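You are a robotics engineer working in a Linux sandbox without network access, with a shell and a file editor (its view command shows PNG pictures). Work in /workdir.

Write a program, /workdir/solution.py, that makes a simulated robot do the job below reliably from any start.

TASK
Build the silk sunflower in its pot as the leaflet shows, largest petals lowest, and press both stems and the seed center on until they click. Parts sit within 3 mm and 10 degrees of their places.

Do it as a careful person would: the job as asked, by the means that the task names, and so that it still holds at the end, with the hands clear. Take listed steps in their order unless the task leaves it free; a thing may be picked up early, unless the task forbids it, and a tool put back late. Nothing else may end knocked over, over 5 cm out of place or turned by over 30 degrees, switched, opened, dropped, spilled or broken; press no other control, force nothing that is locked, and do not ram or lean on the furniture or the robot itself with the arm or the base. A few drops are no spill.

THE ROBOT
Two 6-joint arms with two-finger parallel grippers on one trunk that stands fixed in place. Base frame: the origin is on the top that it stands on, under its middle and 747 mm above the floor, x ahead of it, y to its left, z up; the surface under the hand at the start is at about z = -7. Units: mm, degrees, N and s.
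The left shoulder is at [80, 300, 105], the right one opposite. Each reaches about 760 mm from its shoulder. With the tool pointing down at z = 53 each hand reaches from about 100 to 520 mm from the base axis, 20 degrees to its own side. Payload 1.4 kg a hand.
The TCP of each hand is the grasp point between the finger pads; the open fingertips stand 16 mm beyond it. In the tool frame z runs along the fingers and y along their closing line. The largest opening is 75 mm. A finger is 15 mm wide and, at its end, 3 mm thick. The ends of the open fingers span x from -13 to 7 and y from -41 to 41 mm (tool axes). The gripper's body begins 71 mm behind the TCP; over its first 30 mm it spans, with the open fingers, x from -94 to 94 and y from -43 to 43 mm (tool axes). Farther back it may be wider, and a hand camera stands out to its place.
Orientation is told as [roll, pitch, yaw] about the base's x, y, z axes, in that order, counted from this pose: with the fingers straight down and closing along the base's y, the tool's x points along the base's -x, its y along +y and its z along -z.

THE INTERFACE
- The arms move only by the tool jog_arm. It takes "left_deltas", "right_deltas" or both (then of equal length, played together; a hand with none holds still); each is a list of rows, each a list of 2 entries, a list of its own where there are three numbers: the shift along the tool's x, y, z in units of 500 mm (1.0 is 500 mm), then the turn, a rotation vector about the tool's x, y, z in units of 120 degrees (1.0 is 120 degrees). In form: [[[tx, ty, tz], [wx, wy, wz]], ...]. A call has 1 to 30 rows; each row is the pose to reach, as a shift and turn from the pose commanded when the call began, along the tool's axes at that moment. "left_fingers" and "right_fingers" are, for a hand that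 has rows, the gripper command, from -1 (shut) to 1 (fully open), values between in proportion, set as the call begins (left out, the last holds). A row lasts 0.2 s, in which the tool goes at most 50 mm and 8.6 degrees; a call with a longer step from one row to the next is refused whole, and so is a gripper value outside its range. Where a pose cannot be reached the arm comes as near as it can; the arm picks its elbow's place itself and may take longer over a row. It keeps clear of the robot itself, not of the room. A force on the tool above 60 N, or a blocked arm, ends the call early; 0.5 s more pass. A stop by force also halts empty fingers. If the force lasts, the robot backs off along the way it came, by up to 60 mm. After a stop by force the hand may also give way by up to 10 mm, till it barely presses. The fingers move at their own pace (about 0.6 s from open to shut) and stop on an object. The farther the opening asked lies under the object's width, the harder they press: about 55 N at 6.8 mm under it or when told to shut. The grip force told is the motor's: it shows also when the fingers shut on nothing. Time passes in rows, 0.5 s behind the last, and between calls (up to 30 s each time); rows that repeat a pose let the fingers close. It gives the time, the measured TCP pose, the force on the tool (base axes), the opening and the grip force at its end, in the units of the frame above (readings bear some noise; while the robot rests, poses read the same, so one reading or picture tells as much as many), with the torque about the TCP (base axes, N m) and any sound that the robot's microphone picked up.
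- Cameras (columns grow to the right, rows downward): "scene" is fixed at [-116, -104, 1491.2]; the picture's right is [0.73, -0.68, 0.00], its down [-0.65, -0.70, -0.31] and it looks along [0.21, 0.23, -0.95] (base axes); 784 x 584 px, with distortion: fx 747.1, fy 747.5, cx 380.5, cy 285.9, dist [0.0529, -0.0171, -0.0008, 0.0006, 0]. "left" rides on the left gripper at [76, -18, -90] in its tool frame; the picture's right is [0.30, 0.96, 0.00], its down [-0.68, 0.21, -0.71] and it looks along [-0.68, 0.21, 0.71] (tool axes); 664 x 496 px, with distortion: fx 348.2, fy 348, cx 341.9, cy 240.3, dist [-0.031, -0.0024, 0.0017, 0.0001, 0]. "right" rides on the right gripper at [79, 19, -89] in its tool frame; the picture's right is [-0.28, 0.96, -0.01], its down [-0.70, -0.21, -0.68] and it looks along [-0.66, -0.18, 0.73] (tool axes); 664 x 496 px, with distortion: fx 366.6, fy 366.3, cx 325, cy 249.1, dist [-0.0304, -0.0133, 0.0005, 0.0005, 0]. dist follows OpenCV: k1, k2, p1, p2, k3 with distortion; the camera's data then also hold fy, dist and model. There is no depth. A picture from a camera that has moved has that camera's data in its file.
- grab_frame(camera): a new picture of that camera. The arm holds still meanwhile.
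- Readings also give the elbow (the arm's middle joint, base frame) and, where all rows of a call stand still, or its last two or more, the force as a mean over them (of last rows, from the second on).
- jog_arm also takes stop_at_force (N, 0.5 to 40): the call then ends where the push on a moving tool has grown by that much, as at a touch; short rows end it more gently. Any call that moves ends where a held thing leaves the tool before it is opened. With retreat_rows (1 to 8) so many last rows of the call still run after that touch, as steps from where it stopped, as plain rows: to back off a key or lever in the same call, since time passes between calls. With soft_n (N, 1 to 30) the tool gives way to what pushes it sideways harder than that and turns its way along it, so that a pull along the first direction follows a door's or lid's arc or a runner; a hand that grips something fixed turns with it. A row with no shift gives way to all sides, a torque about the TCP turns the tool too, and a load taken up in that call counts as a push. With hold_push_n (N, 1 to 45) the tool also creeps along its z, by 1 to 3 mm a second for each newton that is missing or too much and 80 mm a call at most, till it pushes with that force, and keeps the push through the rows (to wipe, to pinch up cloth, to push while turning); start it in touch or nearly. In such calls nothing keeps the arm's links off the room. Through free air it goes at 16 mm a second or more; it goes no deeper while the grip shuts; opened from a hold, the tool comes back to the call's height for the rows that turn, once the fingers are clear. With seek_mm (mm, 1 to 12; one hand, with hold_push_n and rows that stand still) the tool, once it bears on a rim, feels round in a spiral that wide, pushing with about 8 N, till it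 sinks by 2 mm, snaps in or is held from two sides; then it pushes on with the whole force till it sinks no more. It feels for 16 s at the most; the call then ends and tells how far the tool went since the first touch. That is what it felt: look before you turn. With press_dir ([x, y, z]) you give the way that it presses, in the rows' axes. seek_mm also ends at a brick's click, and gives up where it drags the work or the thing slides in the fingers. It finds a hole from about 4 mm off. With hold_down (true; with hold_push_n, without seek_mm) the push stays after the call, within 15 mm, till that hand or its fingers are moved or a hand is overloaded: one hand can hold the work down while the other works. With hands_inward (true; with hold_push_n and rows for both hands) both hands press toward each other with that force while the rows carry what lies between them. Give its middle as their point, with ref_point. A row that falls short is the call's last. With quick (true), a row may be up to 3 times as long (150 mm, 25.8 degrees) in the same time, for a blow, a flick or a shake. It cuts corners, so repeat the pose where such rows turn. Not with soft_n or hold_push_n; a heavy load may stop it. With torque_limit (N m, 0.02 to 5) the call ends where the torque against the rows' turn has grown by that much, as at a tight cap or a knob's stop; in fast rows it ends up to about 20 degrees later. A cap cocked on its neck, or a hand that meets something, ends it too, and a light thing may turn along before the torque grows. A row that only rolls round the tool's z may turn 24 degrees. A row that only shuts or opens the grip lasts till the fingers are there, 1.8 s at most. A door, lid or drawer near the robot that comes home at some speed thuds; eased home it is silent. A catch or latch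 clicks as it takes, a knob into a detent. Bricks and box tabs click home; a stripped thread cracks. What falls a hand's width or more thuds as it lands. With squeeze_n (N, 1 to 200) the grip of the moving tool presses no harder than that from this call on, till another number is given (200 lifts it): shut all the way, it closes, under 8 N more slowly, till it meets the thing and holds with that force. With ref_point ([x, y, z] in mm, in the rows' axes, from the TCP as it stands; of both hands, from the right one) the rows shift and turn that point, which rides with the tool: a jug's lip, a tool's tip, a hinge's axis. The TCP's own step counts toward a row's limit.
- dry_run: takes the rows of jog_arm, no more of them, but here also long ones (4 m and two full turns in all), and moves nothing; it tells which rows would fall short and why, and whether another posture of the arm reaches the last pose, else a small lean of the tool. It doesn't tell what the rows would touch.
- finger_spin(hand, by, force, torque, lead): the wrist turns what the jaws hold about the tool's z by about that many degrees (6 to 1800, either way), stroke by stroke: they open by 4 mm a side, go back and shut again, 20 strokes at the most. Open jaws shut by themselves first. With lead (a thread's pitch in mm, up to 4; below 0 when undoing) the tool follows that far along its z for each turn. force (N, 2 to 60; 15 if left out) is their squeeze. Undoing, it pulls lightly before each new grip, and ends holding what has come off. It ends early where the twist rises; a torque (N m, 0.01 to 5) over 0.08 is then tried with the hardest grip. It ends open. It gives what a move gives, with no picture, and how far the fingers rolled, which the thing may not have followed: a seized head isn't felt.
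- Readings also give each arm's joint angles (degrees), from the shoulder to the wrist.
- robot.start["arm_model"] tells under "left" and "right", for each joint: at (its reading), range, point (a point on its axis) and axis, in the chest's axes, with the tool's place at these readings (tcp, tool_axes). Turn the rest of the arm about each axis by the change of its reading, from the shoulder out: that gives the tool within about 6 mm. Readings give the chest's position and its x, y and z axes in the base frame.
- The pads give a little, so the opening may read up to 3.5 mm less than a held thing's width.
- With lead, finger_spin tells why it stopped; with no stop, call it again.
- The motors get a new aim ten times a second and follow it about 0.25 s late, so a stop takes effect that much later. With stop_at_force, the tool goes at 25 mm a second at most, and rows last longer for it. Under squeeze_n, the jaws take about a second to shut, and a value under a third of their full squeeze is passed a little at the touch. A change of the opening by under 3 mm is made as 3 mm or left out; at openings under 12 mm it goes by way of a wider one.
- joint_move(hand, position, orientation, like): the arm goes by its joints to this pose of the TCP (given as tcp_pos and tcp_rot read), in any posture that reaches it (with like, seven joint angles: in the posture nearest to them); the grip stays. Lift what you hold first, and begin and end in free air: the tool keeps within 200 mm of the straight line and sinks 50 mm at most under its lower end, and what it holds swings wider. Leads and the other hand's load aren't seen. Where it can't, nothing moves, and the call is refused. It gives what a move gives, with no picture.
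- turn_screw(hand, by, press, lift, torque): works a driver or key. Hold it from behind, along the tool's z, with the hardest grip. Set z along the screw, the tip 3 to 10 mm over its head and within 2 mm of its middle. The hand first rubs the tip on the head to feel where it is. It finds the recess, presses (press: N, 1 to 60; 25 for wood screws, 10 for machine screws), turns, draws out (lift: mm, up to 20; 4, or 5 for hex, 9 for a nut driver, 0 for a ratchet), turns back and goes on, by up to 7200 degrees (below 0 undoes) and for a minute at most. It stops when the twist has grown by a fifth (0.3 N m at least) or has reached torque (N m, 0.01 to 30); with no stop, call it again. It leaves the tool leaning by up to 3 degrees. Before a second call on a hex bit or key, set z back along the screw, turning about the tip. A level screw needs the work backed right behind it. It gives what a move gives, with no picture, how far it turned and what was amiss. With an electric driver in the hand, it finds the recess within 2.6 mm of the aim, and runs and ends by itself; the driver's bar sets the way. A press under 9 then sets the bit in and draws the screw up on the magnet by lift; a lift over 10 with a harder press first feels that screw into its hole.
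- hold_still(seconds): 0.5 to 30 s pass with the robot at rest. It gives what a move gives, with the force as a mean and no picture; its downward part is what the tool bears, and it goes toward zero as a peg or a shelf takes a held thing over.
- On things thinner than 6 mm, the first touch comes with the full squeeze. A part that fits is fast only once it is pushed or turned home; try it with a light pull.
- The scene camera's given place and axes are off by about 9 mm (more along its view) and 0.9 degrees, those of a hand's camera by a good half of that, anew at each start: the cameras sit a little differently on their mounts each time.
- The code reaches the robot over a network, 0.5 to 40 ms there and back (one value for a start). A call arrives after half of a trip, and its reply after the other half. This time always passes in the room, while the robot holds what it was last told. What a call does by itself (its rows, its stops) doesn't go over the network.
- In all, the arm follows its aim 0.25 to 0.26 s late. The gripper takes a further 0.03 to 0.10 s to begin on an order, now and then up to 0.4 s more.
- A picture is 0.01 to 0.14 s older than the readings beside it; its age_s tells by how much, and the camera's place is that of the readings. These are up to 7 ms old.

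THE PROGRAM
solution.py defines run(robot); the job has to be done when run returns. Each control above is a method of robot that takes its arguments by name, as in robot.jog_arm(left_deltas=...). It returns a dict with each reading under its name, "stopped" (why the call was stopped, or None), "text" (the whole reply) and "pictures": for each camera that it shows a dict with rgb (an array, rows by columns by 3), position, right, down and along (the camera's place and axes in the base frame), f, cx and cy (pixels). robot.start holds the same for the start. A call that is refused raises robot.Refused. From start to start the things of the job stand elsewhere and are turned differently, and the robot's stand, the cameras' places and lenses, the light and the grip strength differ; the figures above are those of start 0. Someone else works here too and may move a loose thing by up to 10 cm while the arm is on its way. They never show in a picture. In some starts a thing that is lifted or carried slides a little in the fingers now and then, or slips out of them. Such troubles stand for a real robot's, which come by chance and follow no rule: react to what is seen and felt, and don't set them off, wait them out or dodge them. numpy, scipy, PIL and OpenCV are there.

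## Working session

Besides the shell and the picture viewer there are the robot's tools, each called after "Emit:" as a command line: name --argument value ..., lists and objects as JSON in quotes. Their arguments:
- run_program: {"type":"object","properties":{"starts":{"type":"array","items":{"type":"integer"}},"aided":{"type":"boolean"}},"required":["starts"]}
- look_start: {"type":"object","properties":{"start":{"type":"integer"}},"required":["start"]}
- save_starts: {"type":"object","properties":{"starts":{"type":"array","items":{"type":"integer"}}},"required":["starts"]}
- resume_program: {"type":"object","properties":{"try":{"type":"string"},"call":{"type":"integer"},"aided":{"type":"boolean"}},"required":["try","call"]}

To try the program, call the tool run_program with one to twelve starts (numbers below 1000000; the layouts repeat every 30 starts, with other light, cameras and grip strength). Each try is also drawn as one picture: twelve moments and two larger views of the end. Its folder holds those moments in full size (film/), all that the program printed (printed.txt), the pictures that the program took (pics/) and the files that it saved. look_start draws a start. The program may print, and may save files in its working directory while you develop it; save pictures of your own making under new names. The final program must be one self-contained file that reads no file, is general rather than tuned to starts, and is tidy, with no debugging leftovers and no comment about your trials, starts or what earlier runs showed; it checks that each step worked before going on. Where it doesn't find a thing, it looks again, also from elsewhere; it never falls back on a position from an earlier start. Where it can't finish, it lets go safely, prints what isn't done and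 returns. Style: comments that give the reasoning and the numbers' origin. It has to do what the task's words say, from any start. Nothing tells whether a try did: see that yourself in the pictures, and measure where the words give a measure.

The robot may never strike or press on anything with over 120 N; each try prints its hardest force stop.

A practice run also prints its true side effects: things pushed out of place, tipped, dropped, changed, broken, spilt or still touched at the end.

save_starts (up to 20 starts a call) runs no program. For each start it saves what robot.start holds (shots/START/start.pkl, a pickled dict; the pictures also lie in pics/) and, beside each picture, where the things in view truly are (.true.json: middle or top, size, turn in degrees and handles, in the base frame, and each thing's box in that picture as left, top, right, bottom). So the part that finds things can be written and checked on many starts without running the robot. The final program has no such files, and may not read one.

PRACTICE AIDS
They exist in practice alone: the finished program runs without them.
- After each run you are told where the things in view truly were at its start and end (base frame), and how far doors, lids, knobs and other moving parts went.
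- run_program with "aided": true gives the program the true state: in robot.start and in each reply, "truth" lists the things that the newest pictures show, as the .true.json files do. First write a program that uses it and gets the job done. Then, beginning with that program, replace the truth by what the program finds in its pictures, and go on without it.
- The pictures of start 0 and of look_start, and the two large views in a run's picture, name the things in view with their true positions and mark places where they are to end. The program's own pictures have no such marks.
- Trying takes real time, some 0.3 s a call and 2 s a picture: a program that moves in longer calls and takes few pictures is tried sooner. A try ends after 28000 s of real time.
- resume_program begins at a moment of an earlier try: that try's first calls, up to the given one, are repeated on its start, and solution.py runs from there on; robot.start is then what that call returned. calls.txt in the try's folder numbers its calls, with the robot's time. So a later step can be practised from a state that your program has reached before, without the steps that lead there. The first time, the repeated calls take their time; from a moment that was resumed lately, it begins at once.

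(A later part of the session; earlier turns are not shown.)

View /workdir/viz/a.jpg

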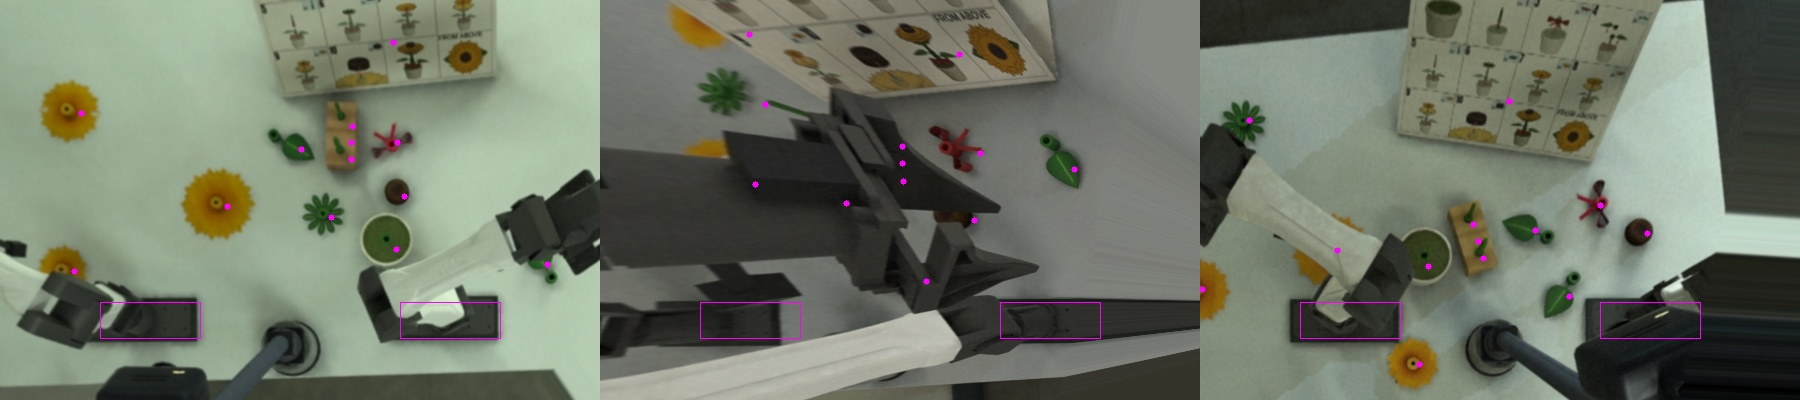

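```bash
cd /workdir && ls -la . dev dev/src bak && wc -l dev/src/* && cat dev/build.sh && cat dev/src/10_math.py dev/src/20_kin.py
```

```text
.:
total 112
drwxr-xr-x  9 agent agent  4096 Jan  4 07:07 .
drwxr-xr-x 22 root  root   4096 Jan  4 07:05 ..
drwxr-xr-x  2 agent agent  4096 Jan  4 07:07 bak
drwxr-xr-x  3 agent agent  4096 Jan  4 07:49 dev
drwxr-xr-x  2 agent agent  4096 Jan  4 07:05 pics
drwxr-xr-x 35 agent agent  4096 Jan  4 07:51 runs
drwxr-xr-x 42 agent agent  4096 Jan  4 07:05 shots
-rw-r--r--  1 agent agent 74558 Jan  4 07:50 solution.py
drwxr-xr-x  3 agent agent  4096 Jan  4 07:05 start0
drwxr-xr-x  2 agent agent  4096 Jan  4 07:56 viz

bak:
total 48
drwxr-xr-x 2 agent agent  4096 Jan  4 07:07 .
drwxr-xr-x 9 agent agent  4096 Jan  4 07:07 ..
-rw-r--r-- 1 agent agent 40379 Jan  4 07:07 src_0707.tgz

dev:
total 136
drwxr-xr-x 3 agent agent 4096 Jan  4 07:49 .
drwxr-xr-x 9 agent agent 4096 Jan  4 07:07 ..
-rw-r--r-- 1 agent agent 4438 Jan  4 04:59 ba0.py
-rw-r--r-- 1 agent agent 2359 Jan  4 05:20 ba1.py
-rwxr-xr-x 1 agent agent   78 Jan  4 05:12 build.sh
-rw-r--r-- 1 agent agent 4727 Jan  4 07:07 devkit.py
-rw-r--r-- 1 agent agent 4327 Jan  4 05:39 dims.py
-rw-r--r-- 1 agent agent  689 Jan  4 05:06 e1.py
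-rw-r--r-- 1 agent agent 2199 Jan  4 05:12 e2.py
-rw-r--r-- 1 agent agent 1334 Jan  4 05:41 e3.py
-rw-r--r-- 1 agent agent  546 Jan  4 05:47 e4.py
-rw-r--r-- 1 agent agent 1364 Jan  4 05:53 e5.py
-rw-r--r-- 1 agent agent 1752 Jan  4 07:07 e6.py
-rw-r--r-- 1 agent agent  420 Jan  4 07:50 e7.py
-rw-r--r-- 1 agent agent 1369 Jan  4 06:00 feas.py
-rw-r--r-- 1 agent agent 1780 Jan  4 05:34 fing.py
-rw-r--r-- 1 agent agent 4165 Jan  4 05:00 fit0.py
-rw-r--r-- 1 agent agent 3818 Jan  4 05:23 fit1.py
-rw-r--r-- 1 agent agent 1736 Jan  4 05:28 fit2.py
-rw-r--r-- 1 agent agent 1486 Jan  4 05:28 fit3.py
-rw-r--r-- 1 agent agent 1231 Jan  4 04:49 kin0.py
-rw-r--r-- 1 agent agent 3460 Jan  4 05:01 lib0.py
-rw-r--r-- 1 agent agent  609 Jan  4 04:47 mont.py
-rw-r--r-- 1 agent agent 3268 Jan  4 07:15 off.py
-rw-r--r-- 1 agent agent 1095 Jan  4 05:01 plot.py
drwxr-xr-x 2 agent agent 4096 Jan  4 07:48 src
-rw-r--r-- 1 agent agent 1026 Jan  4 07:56 t.py
-rw-r--r-- 1 agent agent  366 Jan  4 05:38 t2.py
-rw-r--r-- 1 agent agent  574 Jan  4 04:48 tile.py
-rw-r--r-- 1 agent agent  759 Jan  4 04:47 tr.py

dev/src:
total 108
drwxr-xr-x 2 agent agent  4096 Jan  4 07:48 .
drwxr-xr-x 3 agent agent  4096 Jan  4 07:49 ..
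-rw-r--r-- 1 agent agent  1551 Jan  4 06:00 10_math.py
-rw-r--r-- 1 agent agent  4337 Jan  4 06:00 20_kin.py
-rw-r--r-- 1 agent agent  6475 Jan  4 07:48 30_room.py
-rw-r--r-- 1 agent agent  9168 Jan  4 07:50 40_arm.py
-rw-r--r-- 1 agent agent  4256 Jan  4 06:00 50_view.py
-rw-r--r-- 1 agent agent  7571 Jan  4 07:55 60_calib.py
-rw-r--r-- 1 agent agent 10194 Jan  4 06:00 62_edges.py
-rw-r--r-- 1 agent agent  5881 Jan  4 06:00 64_parts.py
-rw-r--r-- 1 agent agent  1601 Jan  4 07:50 70_rig.py
-rw-r--r-- 1 agent agent  4985 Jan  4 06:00 72_look.py
-rw-r--r-- 1 agent agent  3914 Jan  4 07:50 74_survey.py
-rw-r--r-- 1 agent agent  5431 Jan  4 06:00 80_pick.py
-rw-r--r-- 1 agent agent  4629 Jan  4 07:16 85_build.py
   60 dev/src/10_math.py
   86 dev/src/20_kin.py
  136 dev/src/30_room.py
  181 dev/src/40_arm.py
   93 dev/src/50_view.py
  131 dev/src/60_calib.py
  189 dev/src/62_edges.py
   99 dev/src/64_parts.py
   41 dev/src/70_rig.py
   97 dev/src/72_look.py
   84 dev/src/74_survey.py
  114 dev/src/80_pick.py
  108 dev/src/85_build.py
 1419 total
#!/bin/bash
cd /workdir; cat dev/devkit.py dev/src/[1-8]*.py $1 > solution.py
import cv2
import numpy as np
from scipy import ndimage, sparse
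from scipy.optimize import least_squares
from scipy.spatial.transform import Rotation

UP = np.array([0.0, 0.0, 1.0])
TOOL_DOWN = np.diag([-1.0, 1.0, -1.0])  # tool axes at roll = pitch = yaw = 0


class Trouble(Exception):
    """A step did not work out; the message says what was seen or felt."""


def turn(degrees):
    """Rotation matrix (or matrices) of a rotation vector in degrees."""
    return Rotation.from_rotvec(np.radians(np.asarray(degrees, float))).as_matrix()


def turn_of(matrix):
    return np.degrees(Rotation.from_matrix(matrix).as_rotvec())


def unit(v):
    return v / np.maximum(np.linalg.norm(v, axis=-1, keepdims=True), 1e-9)


def norm(v):
    return np.linalg.norm(v, axis=-1)


def wrap(degrees):
    return (degrees + 180.0) % 360.0 - 180.0


def level(bearing):
    """Level unit vector(s) at a bearing in degrees."""
    a = np.radians(bearing)
    return np.stack([np.cos(a), np.sin(a), 0 * a], -1)


def bearing_of(v):
    return np.degrees(np.arctan2(v[..., 1], v[..., 0]))


def at_height(p, z):
    return np.array([p[0], p[1], z], float)


def tool_axes(yaw, lean):
    """Fingers swung from straight down toward the bearing `yaw`; the closing line stays level."""
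    return turn(np.multiply.outer(yaw, UP)) @ turn(np.multiply.outer(lean, [0, -1, 0])) @ TOOL_DOWN


def swing(a, b):
    """The shortest turn that takes the unit vector a to b."""
    axis = np.cross(a, b)
    return turn(unit(axis) * np.degrees(np.arctan2(norm(axis), a @ b)))


# ---------------------------------------------------------------------------------------------
# Arm geometry. Lengths and ranges are those of robot.start["arm_model"], turned to the posture
# with the upper arm upright and the tool pointing down. The left arm mirrors the right one.
# ---------------------------------------------------------------------------------------------
SIDES = {"left": 1.0, "right": -1.0}
REAL_JOINTS = [0, 1, 3, 4, 5, 6]  # the third of the seven readings is a dummy
UPRIGHT = np.array([0.0, 0.0, 90.0, 90.0, 90.0, 0.0])
RANGES = np.array([[-148, 173], [-88, 118], [18, 175], [-88, 88], [2, 178], [-118, 118]], float)
LINKS = np.array([[0, 0, 64], [20, 0, 41], [0, 0, 264], [245, 0, 60], [0, 0, -74], [0, 0, 0]], float)
WRIST_TO_TCP = np.array([44.0, 0.0, 166.3])  # tool axes
STIFFNESS = np.array([80.0, 80, 80, 10, 10, 10])  # N m per radian, from the torque told against the lag


def foot_of(side):
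    return np.array([60.0, 300.0 * side, 0.0])


def chain(side, q):
    """Joint origins, joint axes, link frames and the tool pose for rows of joint angles."""
    q = np.atleast_2d(q)
    axes = np.array([[0, 0, -side], [0, 1, 0], [0, 1, 0], [0, 1, 0], [side, 0, 0], [0, 0, side]], float)
    p, R = np.tile(foot_of(side), (len(q), 1)), np.eye(3)[None]
    origins, frames = [], []
    for link, axis, angle in zip(LINKS, axes, (q - UPRIGHT).T):
        p = p + R @ link
        R = R @ turn(angle[:, None] * axis)
        origins.append(p)
        frames.append(R)
    origins, frames = np.stack(origins, 1), np.stack(frames, 1)
    R = R @ TOOL_DOWN
    return origins, np.einsum("nkij,kj->nki", frames, axes), frames, p + R @ WRIST_TO_TCP, R


def forward(side, q):
    p, R = chain(side, q)[3:]
    return (p[0], R[0]) if np.ndim(q) == 1 else (p, R)


def inverse(side, p, R):
    """Joint angles with the elbow up; NaN where out of reach. Axes 5 and 6 cross in the arm's plane."""
    wrist = p - R @ WRIST_TO_TCP - foot_of(side)
    heading = bearing_of(wrist)
    M = turn(np.multiply.outer(-heading, UP)) @ R @ TOOL_DOWN
    pitch, roll = np.arctan2(M[..., 0, 2], M[..., 2, 2]), np.arctan2(M[..., 1, 0], M[..., 1, 1])
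    sideways = -np.arcsin(np.clip(M[..., 1, 2], -1, 1))
    shoulder, upper, fore, drop = LINKS[0] + LINKS[1], LINKS[2, 2], LINKS[3], -LINKS[4, 2]
    out = norm(wrist[..., :2]) - shoulder[0] + drop * np.sin(pitch)
    high = wrist[..., 2] - shoulder[2] + drop * np.cos(pitch)
    span = np.hypot(out, high)
    cosine = (upper ** 2 + span ** 2 - fore @ fore) / (2 * upper * span)
    lift = np.arctan2(out, high) - np.arccos(np.where(np.abs(cosine) <= 1, cosine, np.nan))
    slope = np.arctan2(fore[2], fore[0]) - np.arctan2(high - upper * np.cos(lift), out - upper * np.sin(lift))
    angles = [-side * np.radians(heading), lift, slope - lift, pitch - slope, side * sideways, side * roll]
    return UPRIGHT + np.degrees(np.stack(angles, -1))


def joint_room(q):
    """Degrees left to the nearest joint stop; below zero where the posture is out of reach."""
    return np.nan_to_num(np.minimum(q - RANGES[:, 0], RANGES[:, 1] - q).min(-1), nan=-999.0)


def jacobian(side, q):
    """Shift of the TCP (mm) and turn of the tool (degrees) for one degree of each joint."""
    origins, axes, _, p, _ = chain(side, q)
    return np.vstack([np.radians(np.cross(axes[0], p[0] - origins[0])).T, axes[0].T])


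def push_offsets(side, q, spot, force):
    """How far (degrees) the motors must aim past q for the tool point `spot` to push with `force`."""
    origins, axes, _, p, R = chain(side, q)
    moment = np.cross(((p + (R @ spot[..., None])[..., 0])[:, None] - origins) / 1000, force)
    return np.degrees((moment * axes).sum(2) / STIFFNESS).reshape(np.shape(q))


def gravity_torque(side, q):
    """Torque of the arm's own weight at each joint (N m), from rough link masses."""
    origins, axes, _, _, R = chain(side, q)
    masses = [(1.4, 1, origins[:, 1:3].mean(1)), (1.0, 2, origins[:, 2:4].mean(1)),
              (0.5, 3, origins[:, 4]), (0.9, 5, origins[:, 4] + R @ [5.0, 0.0, 70.0])]
    torque = np.zeros(origins.shape[:2])
    for kg, last, middle in masses:
        moment = np.cross((middle[:, None] - origins) / 1000, -9.8 * kg * UP)
        torque[:, :last + 1] += (moment * axes).sum(2)[:, :last + 1]
    return torque if np.ndim(q) > 1 else torque[0]
```

```bash
cd /workdir && cat dev/src/30_room.py dev/src/40_arm.py
```

```text
# ---------------------------------------------------------------------------------------------
# Keeping clear: the arm is a set of balls, everything else a few simple solids.
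# ---------------------------------------------------------------------------------------------
class Post:
    """An upright cylinder."""

    def __init__(self, place, radius, low, high):
        self.place, self.radius, self.low, self.high = np.array(place[:2], float), radius, low, high

    def distance(self, points):
        out = norm(points[..., :2] - self.place) - self.radius
        over = np.maximum(points[..., 2] - self.high, self.low - points[..., 2])
        return np.hypot(np.maximum(out, 0), np.maximum(over, 0)) + np.minimum(np.maximum(out, over), 0)


class Box:
    def __init__(self, middle, axes, half):
        self.middle, self.axes, self.half = np.array(middle, float), axes, np.array(half, float)

    def distance(self, points):
        out = np.abs((points - self.middle) @ self.axes) - self.half
        return norm(np.maximum(out, 0)) + np.minimum(out.max(-1), 0)


class Balls:
    def __init__(self, middles, radii):
        self.middles, self.radii = middles, radii

    def distance(self, points):
        square = (points ** 2).sum(-1)[..., None] - 2 * points @ self.middles.T + (self.middles ** 2).sum(1)
        return (np.sqrt(np.maximum(square, 0)) - self.radii).min(-1)


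# The robot's own fixed parts: the mast between the arms, the arms' feet and foot plates.
STAND = ([Post([0, 0], 62, -20, 130), Post([-15, 0], 50, 130, 900)]
         + [Post(foot_of(side), 48, -20, 135) for side in SIDES.values()]
         + [Box(foot_of(side) + [0, 0, 8], np.eye(3), [38, 102, 16]) for side in SIDES.values()])

# Rows of x, y, z, radius in the tool frame, read off pictures of one hand taken by the other.
# A finger's y counts outward from its pad. The fingertips have to come close to things, so their
# balls are SAFE_GAP smaller than they are.
SAFE_GAP = 7.0
FINGER_BALLS = np.array([[0, 1.5, 11, -3], [-2, 2, 4, 0], [-5, 3, -5, 3], [-10, 5, -18, 10], [-3, 9, -33, 12],
                         [-28, 8, -30, 13], [-4, 15, -54, 17], [-32, 13, -52, 18], [-60, 12, -56, 17],
                         [-88, 10, -58, 14]], float)
BODY_BALLS = np.array([[x, y, -78, 20] for x in (-10, -44, -80) for y in (-28, 0, 28)]
                      + [[-44, 0, z, 33] for z in (-105, -135, -165)]
                      + [[x, 0, -118 + x / 10, 12] for x in (0, 25, 50)], float)
CAMERA_BALL = np.array([5.0, 0.0, -16.0, 19.0])  # the housing, from the told place of the lens


def hand_balls(opening, camera):
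    fingers = [(FINGER_BALLS + [0, opening / 2, 0, 0]) * [1, sign, 1, 1] for sign in (1, -1)]
    return np.vstack([CAMERA_BALL + [*camera, 0], *fingers, BODY_BALLS])


def arm_balls(arm, q, hand):
    """Middles (postures, balls, 3) and radii: the hand's balls, then wrist, forearm and upper arm."""
    origins, _, frames, p, R = chain(arm.side, q)
    middles = [p[:, None] + hand[:, :3] @ R.transpose(0, 2, 1),
               (origins[:, 4] + frames[:, 3] @ [65.0, 0, 0])[:, None], origins[:, 3:4]]
    radii = [hand[:, 3], [40, 45]]
    for start, end, first in ((2, 3, 0.0), (1, 2, 0.4)):
        share = np.linspace(first, 0.85, 5)[:, None]
        middles.append(origins[:, start, None] * (1 - share) + origins[:, end, None] * share)
        radii.append(np.full(5, 42.0))
    return (np.concatenate(middles, 1) - arm.foot) @ arm.tilt.T + arm.foot, np.concatenate(radii)


def clearance(arm, q, hand, solids, table):
    """Least gap (mm) for each posture."""
    middles, radii = arm_balls(arm, q, hand)
    count = len(hand)
    own = norm(middles[:, :count, None] - middles[:, None, -5:]) - radii[:count, None] - radii[-5:]
    middles, radii = middles[:, :-5], radii[:-5]
    gaps = [own.min((1, 2)) + 10,  # the upper arm is slimmer than its balls
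            # The robot's own guard stops it well before the camera meets the shoulder.
            Post(arm.foot, 85, 60, 170).distance(middles[:, 0]) - radii[0],
            (middles[..., 2] - table - radii).min(1)]
    return np.min(gaps + [(solid.distance(middles) - radii).min(1) for solid in solids], 0)


# How far (mm) the hand moves for one degree of each joint, roughly; spaces the checks on a path.
JOINT_STRIDE = np.array([7.0, 7.0, 6.5, 4.0, 3.0, 2.0])


def between(a, b, stride):
    count = int(norm((b - a) * JOINT_STRIDE) / stride) + 2
    return a + np.linspace(0, 1, count)[:, None] * (b - a)


def find_path(start, goal, gap_at, margin, rng):
    """Joint waypoints that keep `margin`; near an end that has less, as much as that end has."""
    ends = np.array([start, goal])
    end_gaps = np.minimum(gap_at(ends), margin) - 2

    def free(a, b):
        q = between(a, b, 12)
        away = norm((q[:, None] - ends) * JOINT_STRIDE)
        return bool(np.all(gap_at(q) >= np.minimum((end_gaps + 0.15 * away).min(1), margin)))

    if free(start, goal):
        return [goal]
    low = np.maximum(np.minimum(start, goal) - [25, 45, 45, 40, 10, 10], RANGES[:, 0] + 6)
    high = np.minimum(np.maximum(start, goal) + [25, 10, 25, 25, 10, 10], RANGES[:, 1] - 6)
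    trees = [[[start]], [[goal]]]  # each node is kept as its way from the root
    for attempt in range(1500):
        grown, other = trees[attempt % 2], trees[1 - attempt % 2]
        aim = rng.uniform(low, high)
        way = min(grown, key=lambda w: norm((w[-1] - aim) * JOINT_STRIDE))
        step = aim - way[-1]
        node = way[-1] + step * min(1.0, rng.uniform(40, 250) / norm(step * JOINT_STRIDE))
        if not upright_enough(node) or not free(way[-1], node):
            continue
        grown.append(way + [node])
        for meet in sorted(other, key=lambda w: norm((w[-1] - node) * JOINT_STRIDE))[:2]:
            if free(node, meet[-1]):
                path = way + [node] + meet[::-1]
                return straighten(path[::-1] if attempt % 2 else path, free)
    raise Trouble("no clear way for the arm")


def upright_enough(q):
    """The fingers point down or ahead, and the wrist stays in front of the arm's foot."""
    pitch = 180 - q[..., 1:4].sum(-1)
    return (pitch > -15) & (pitch < 70) & (chain(1.0, q * [0, 1, 1, 1, 1, 1])[0][:, 4, 0] > 120)


def straighten(path, free):
    out, here = [], 0
    while here < len(path) - 1:
        here = next(k for k in range(len(path) - 1, here, -1) if k == here + 1 or free(path[here], path[k]))
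        out.append(path[here])
    return out


# ---------------------------------------------------------------------------------------------
# One arm: what its readings mean, and how to bring it somewhere.
# ---------------------------------------------------------------------------------------------
# A link lies at its motor's reading plus an offset (new at each start), a sag under the arm's
# weight and half the gear play behind the last motion. These numbers come from camera fits.
SAG = np.array([0.0, 0.046, 0.055, 0.29, 0.87, 1.0])  # degrees per N m
PLAY = np.array([0.135, 0.015, 0.0, 0.0, 0.06, 0.035])  # degrees; weight holds joints 2 to 4 to one side
FOOT_TILT = np.array([0.0, -1.05, 0.0])  # the first joint's axis leans back against the table
FULL_OPENING = 75.0
ROW_MM, ROW_DEGREES = 32.0, 7.0  # well under the limits of 50 mm and 8.6 degrees
TOUCH_LAG = 1.8  # degrees; friction alone leaves a joint up to 1.3 behind, so this is a push of 2 to 4 N


class Arm:
    def __init__(self, rig, name):
        self.rig, self.name, self.side = rig, name, SIDES[name]
        self.foot = foot_of(self.side)
        self.offset, self.sag, self.play = np.zeros(6), SAG.copy(), np.zeros(6)
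        self.tilt = turn(FOOT_TILT)
        self.reading = None
        self.opening = FULL_OPENING  # as last ordered
        self.held = None  # a Thing in the tool frame
        self.note(rig.robot.start)
        self.command = p, R = forward(self.side, self.reading)
        picture = rig.robot.start["pictures"][name]
        self.told_mount = R.T @ (picture["position"] - p), R.T @ camera_axes(picture)
        self.mount = self.told_mount
        # At rest the arm is folded up and swung outward, clear of the other one's work.
        self.rest = inverse(self.side, self.foot + 230 * level(60 * self.side) + 230 * UP,
                            tool_axes(60 * self.side, 30))

    def note(self, reply):
        """Merge the rounded pose and joint readings, and follow the play in the gears."""
        name = self.name
        q = np.array(reply[name + "_joint angles"], float)[REAL_JOINTS]
        p, R = forward(self.side, q)
        told = Rotation.from_euler("xyz", reply[name + "_tcp_rot"], degrees=True).as_matrix() @ TOOL_DOWN
        misfit = np.r_[reply[name + "_tcp_pos"] - p, turn_of(told @ R.T), np.zeros(6)]
        q = q + np.linalg.lstsq(np.vstack([jacobian(self.side, q), np.eye(6)]), misfit, rcond=None)[0]
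        if self.reading is not None:
            self.play = np.clip(self.play - (q - self.reading), -PLAY, PLAY)
        self.reading = q
        self.force = np.array(reply.get(name + "_mean force", reply[name + "_force"]), float)
        self.width = float(reply[name + "_gripper_width"])

    def true_joints(self, reading, play=0.0):
        return reading + self.offset + self.sag * gravity_torque(self.side, reading) + play

    def reading_for(self, q):
        return 2 * q - self.true_joints(q)

    def pose_at(self, q):
        p, R = forward(self.side, q)
        return (p - self.foot) @ self.tilt.T + self.foot, self.tilt @ R

    @property
    def q(self):
        return self.true_joints(self.reading, self.play)

    @property
    def pose(self):
        return self.pose_at(self.q)

    @property
    def lag(self):
        return inverse(self.side, *self.command) - self.reading

    def point(self, spot):
        p, R = self.pose
        return p + R @ spot

    def solve(self, p, R):
        """True joint angles for tool poses, and the degrees that the motors have left to a stop."""
        q = inverse(self.side, (p - self.foot) @ self.tilt + self.foot, self.tilt.T @ R)
        q = np.where(np.isnan(q), -360.0, q)
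        return q, joint_room(self.reading_for(q))

    def reach(self, p, R):
        q, room = self.solve(p, R)
        if np.min(room) < 0.3:
            raise Trouble("a pose is out of the %s arm's reach" % self.name)
        return q

    def heading(self, point):
        return bearing_of(point - self.foot)

    def load(self):
        return np.zeros((0, 4)) if self.held is None else self.held.balls()

    def hand(self, opening=0.0):
        return np.vstack([hand_balls(max(self.width, self.opening, opening), self.told_mount[0]), self.load()])

    def gaps(self, q, hand, without=()):
        return clearance(self, q, hand, self.rig.solids(self, without), self.rig.table + self.rig.headroom)

    def send(self, poses, opening=None, **options):
        """Command tool poses as the motors read them, 30 rows at most."""
        p0, R0 = self.command
        rows = [[(R0.T @ (p - p0) / 500).tolist(), (turn_of(R0.T @ R) / 120).tolist()] for p, R in poses]
        if opening is not None:
            self.opening = min(opening, FULL_OPENING)
            options[self.name + "_fingers"] = 2 * self.opening / FULL_OPENING - 1
        reply = self.rig.note(self.rig.robot.jog_arm(**{self.name + "_deltas": rows}, **options))
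        if reply["stopped"] or "out of reach" in reply["text"]:
            self.command = forward(self.side, self.reading)
            raise Trouble("the %s arm fell short (%s)" % (self.name, reply["stopped"] or "out of reach"))
        self.command = poses[-1]
        # A joint that turned back within the call has its play on the side of its last long stretch.
        joints = inverse(self.side, *map(np.array, zip(*poses)))
        for q in joints:
            self.play = np.where(np.abs(joints[-1] - q) > 1.5, PLAY * np.sign(q - joints[-1]), self.play)

    def drive(self, corners, speed=1.0, opening=None):
        """Go through motor postures, easing in and out, and come to rest."""
        corners = [inverse(self.side, *self.command), *corners]
        fine = np.vstack([between(a, b, 3) for a, b in zip(corners, corners[1:])])
        p, R = forward(self.side, fine)
        turned = norm(turn_of(R[1:] @ R[:-1].transpose(0, 2, 1)))
        effort = np.r_[0, np.cumsum(np.maximum(norm(np.diff(p, axis=0)) / ROW_MM, turned / ROW_DEGREES))] / speed
        pace = np.r_[0.35, 0.8, np.ones(max(int(np.ceil(effort[-1] - 2.15)), 0)), 0.75, 0.25, 0.0]
        marks = np.cumsum(pace) / pace.sum() * effort[-1]
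        poses = list(zip(*forward(self.side, np.stack([np.interp(marks, effort, joint) for joint in fine.T], 1))))
        for first in range(0, len(poses), 30):
            self.send(poses[first:first + 30], opening if first == 0 else None)

    def travel(self, q, opening=None, margin=25.0, without=()):
        """Go to a true posture round whatever is in the way."""
        hand = self.hand(opening or 0.0)
        path = find_path(self.q, q, lambda x: self.gaps(x, hand, without), margin, self.rig.rng)
        self.drive([self.reading_for(q) for q in path], 1.0 if self.held is None else 0.7, opening)
        # Friction leaves the tool to either side of its command, so over many free moves the
        # readings also tell where the command lies.
        (p, R), (p1, R1) = self.command, forward(self.side, self.reading)
        self.command = p + 0.1 * (p1 - p), turn(0.1 * turn_of(R1 @ R.T)) @ R

    def line(self, p, R=None, speed=0.4, opening=None):
        """Go straight to a true tool pose."""
        p0, R0 = self.pose
        turning = np.zeros(3) if R is None else turn_of(R @ R0.T)
        shares = np.linspace(0, 1, int(max(norm(p - p0) / 10, norm(turning) / 5)) + 2)[1:, None]
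        self.drive(self.reading_for(self.reach(p0 + shares * (p - p0), turn(shares * turning) @ R0)), speed, opening)

    def nudge(self, shift):
        p, R = self.pose_at(self.true_joints(inverse(self.side, *self.command)))
        self.send([forward(self.side, self.reading_for(self.reach(p + shift, R)))])

    def centre(self, spot, goal, within=0.45):
        """Bring the tool point `spot` over the goal. The joints stick and slip, so it takes tries."""
        for attempt in range(14):
            error = goal - self.point(spot)
            if norm(error[:2]) < within + 0.03 * attempt and abs(error[2]) < 2.0:
                return
            self.nudge(error * [0.7, 0.7, 0.4])

    def creep(self, spot, goal, step=2.0, slack=0.0):
        """Move `spot` straight down or up to the goal, steering by the readings; False if it is held up.

        Errors under `slack` are let be: once a part is on its peg, the peg knows better.
        """
        way = np.sign(goal[2] - self.point(spot)[2])
        for _ in range(int(abs(goal[2] - self.point(spot)[2]) / step) + 25):
            error = goal - self.point(spot)
            if way * error[2] < 0.6:
                return True
            if np.abs(self.lag).max() > TOUCH_LAG:
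                break
            aside = error[:2] * 0.7 * max(1 - slack / max(norm(error[:2]), 1e-6), 0)
            self.nudge(np.r_[np.clip(aside, -2, 2), way * np.clip(0.6 * way * error[2], 0.8, step)])
        return False

    def relax(self):
        """Take the push off: command the place where the tool is."""
        self.drive([self.reading], 0.4)

    def fingers(self, opening, squeeze=None):
        self.send([self.command] * 7, opening, **({} if squeeze is None else {"squeeze_n": squeeze}))

    def look(self):
        return View(self.rig.robot.grab_frame(camera=self.name)["pictures"][self.name], self)
```

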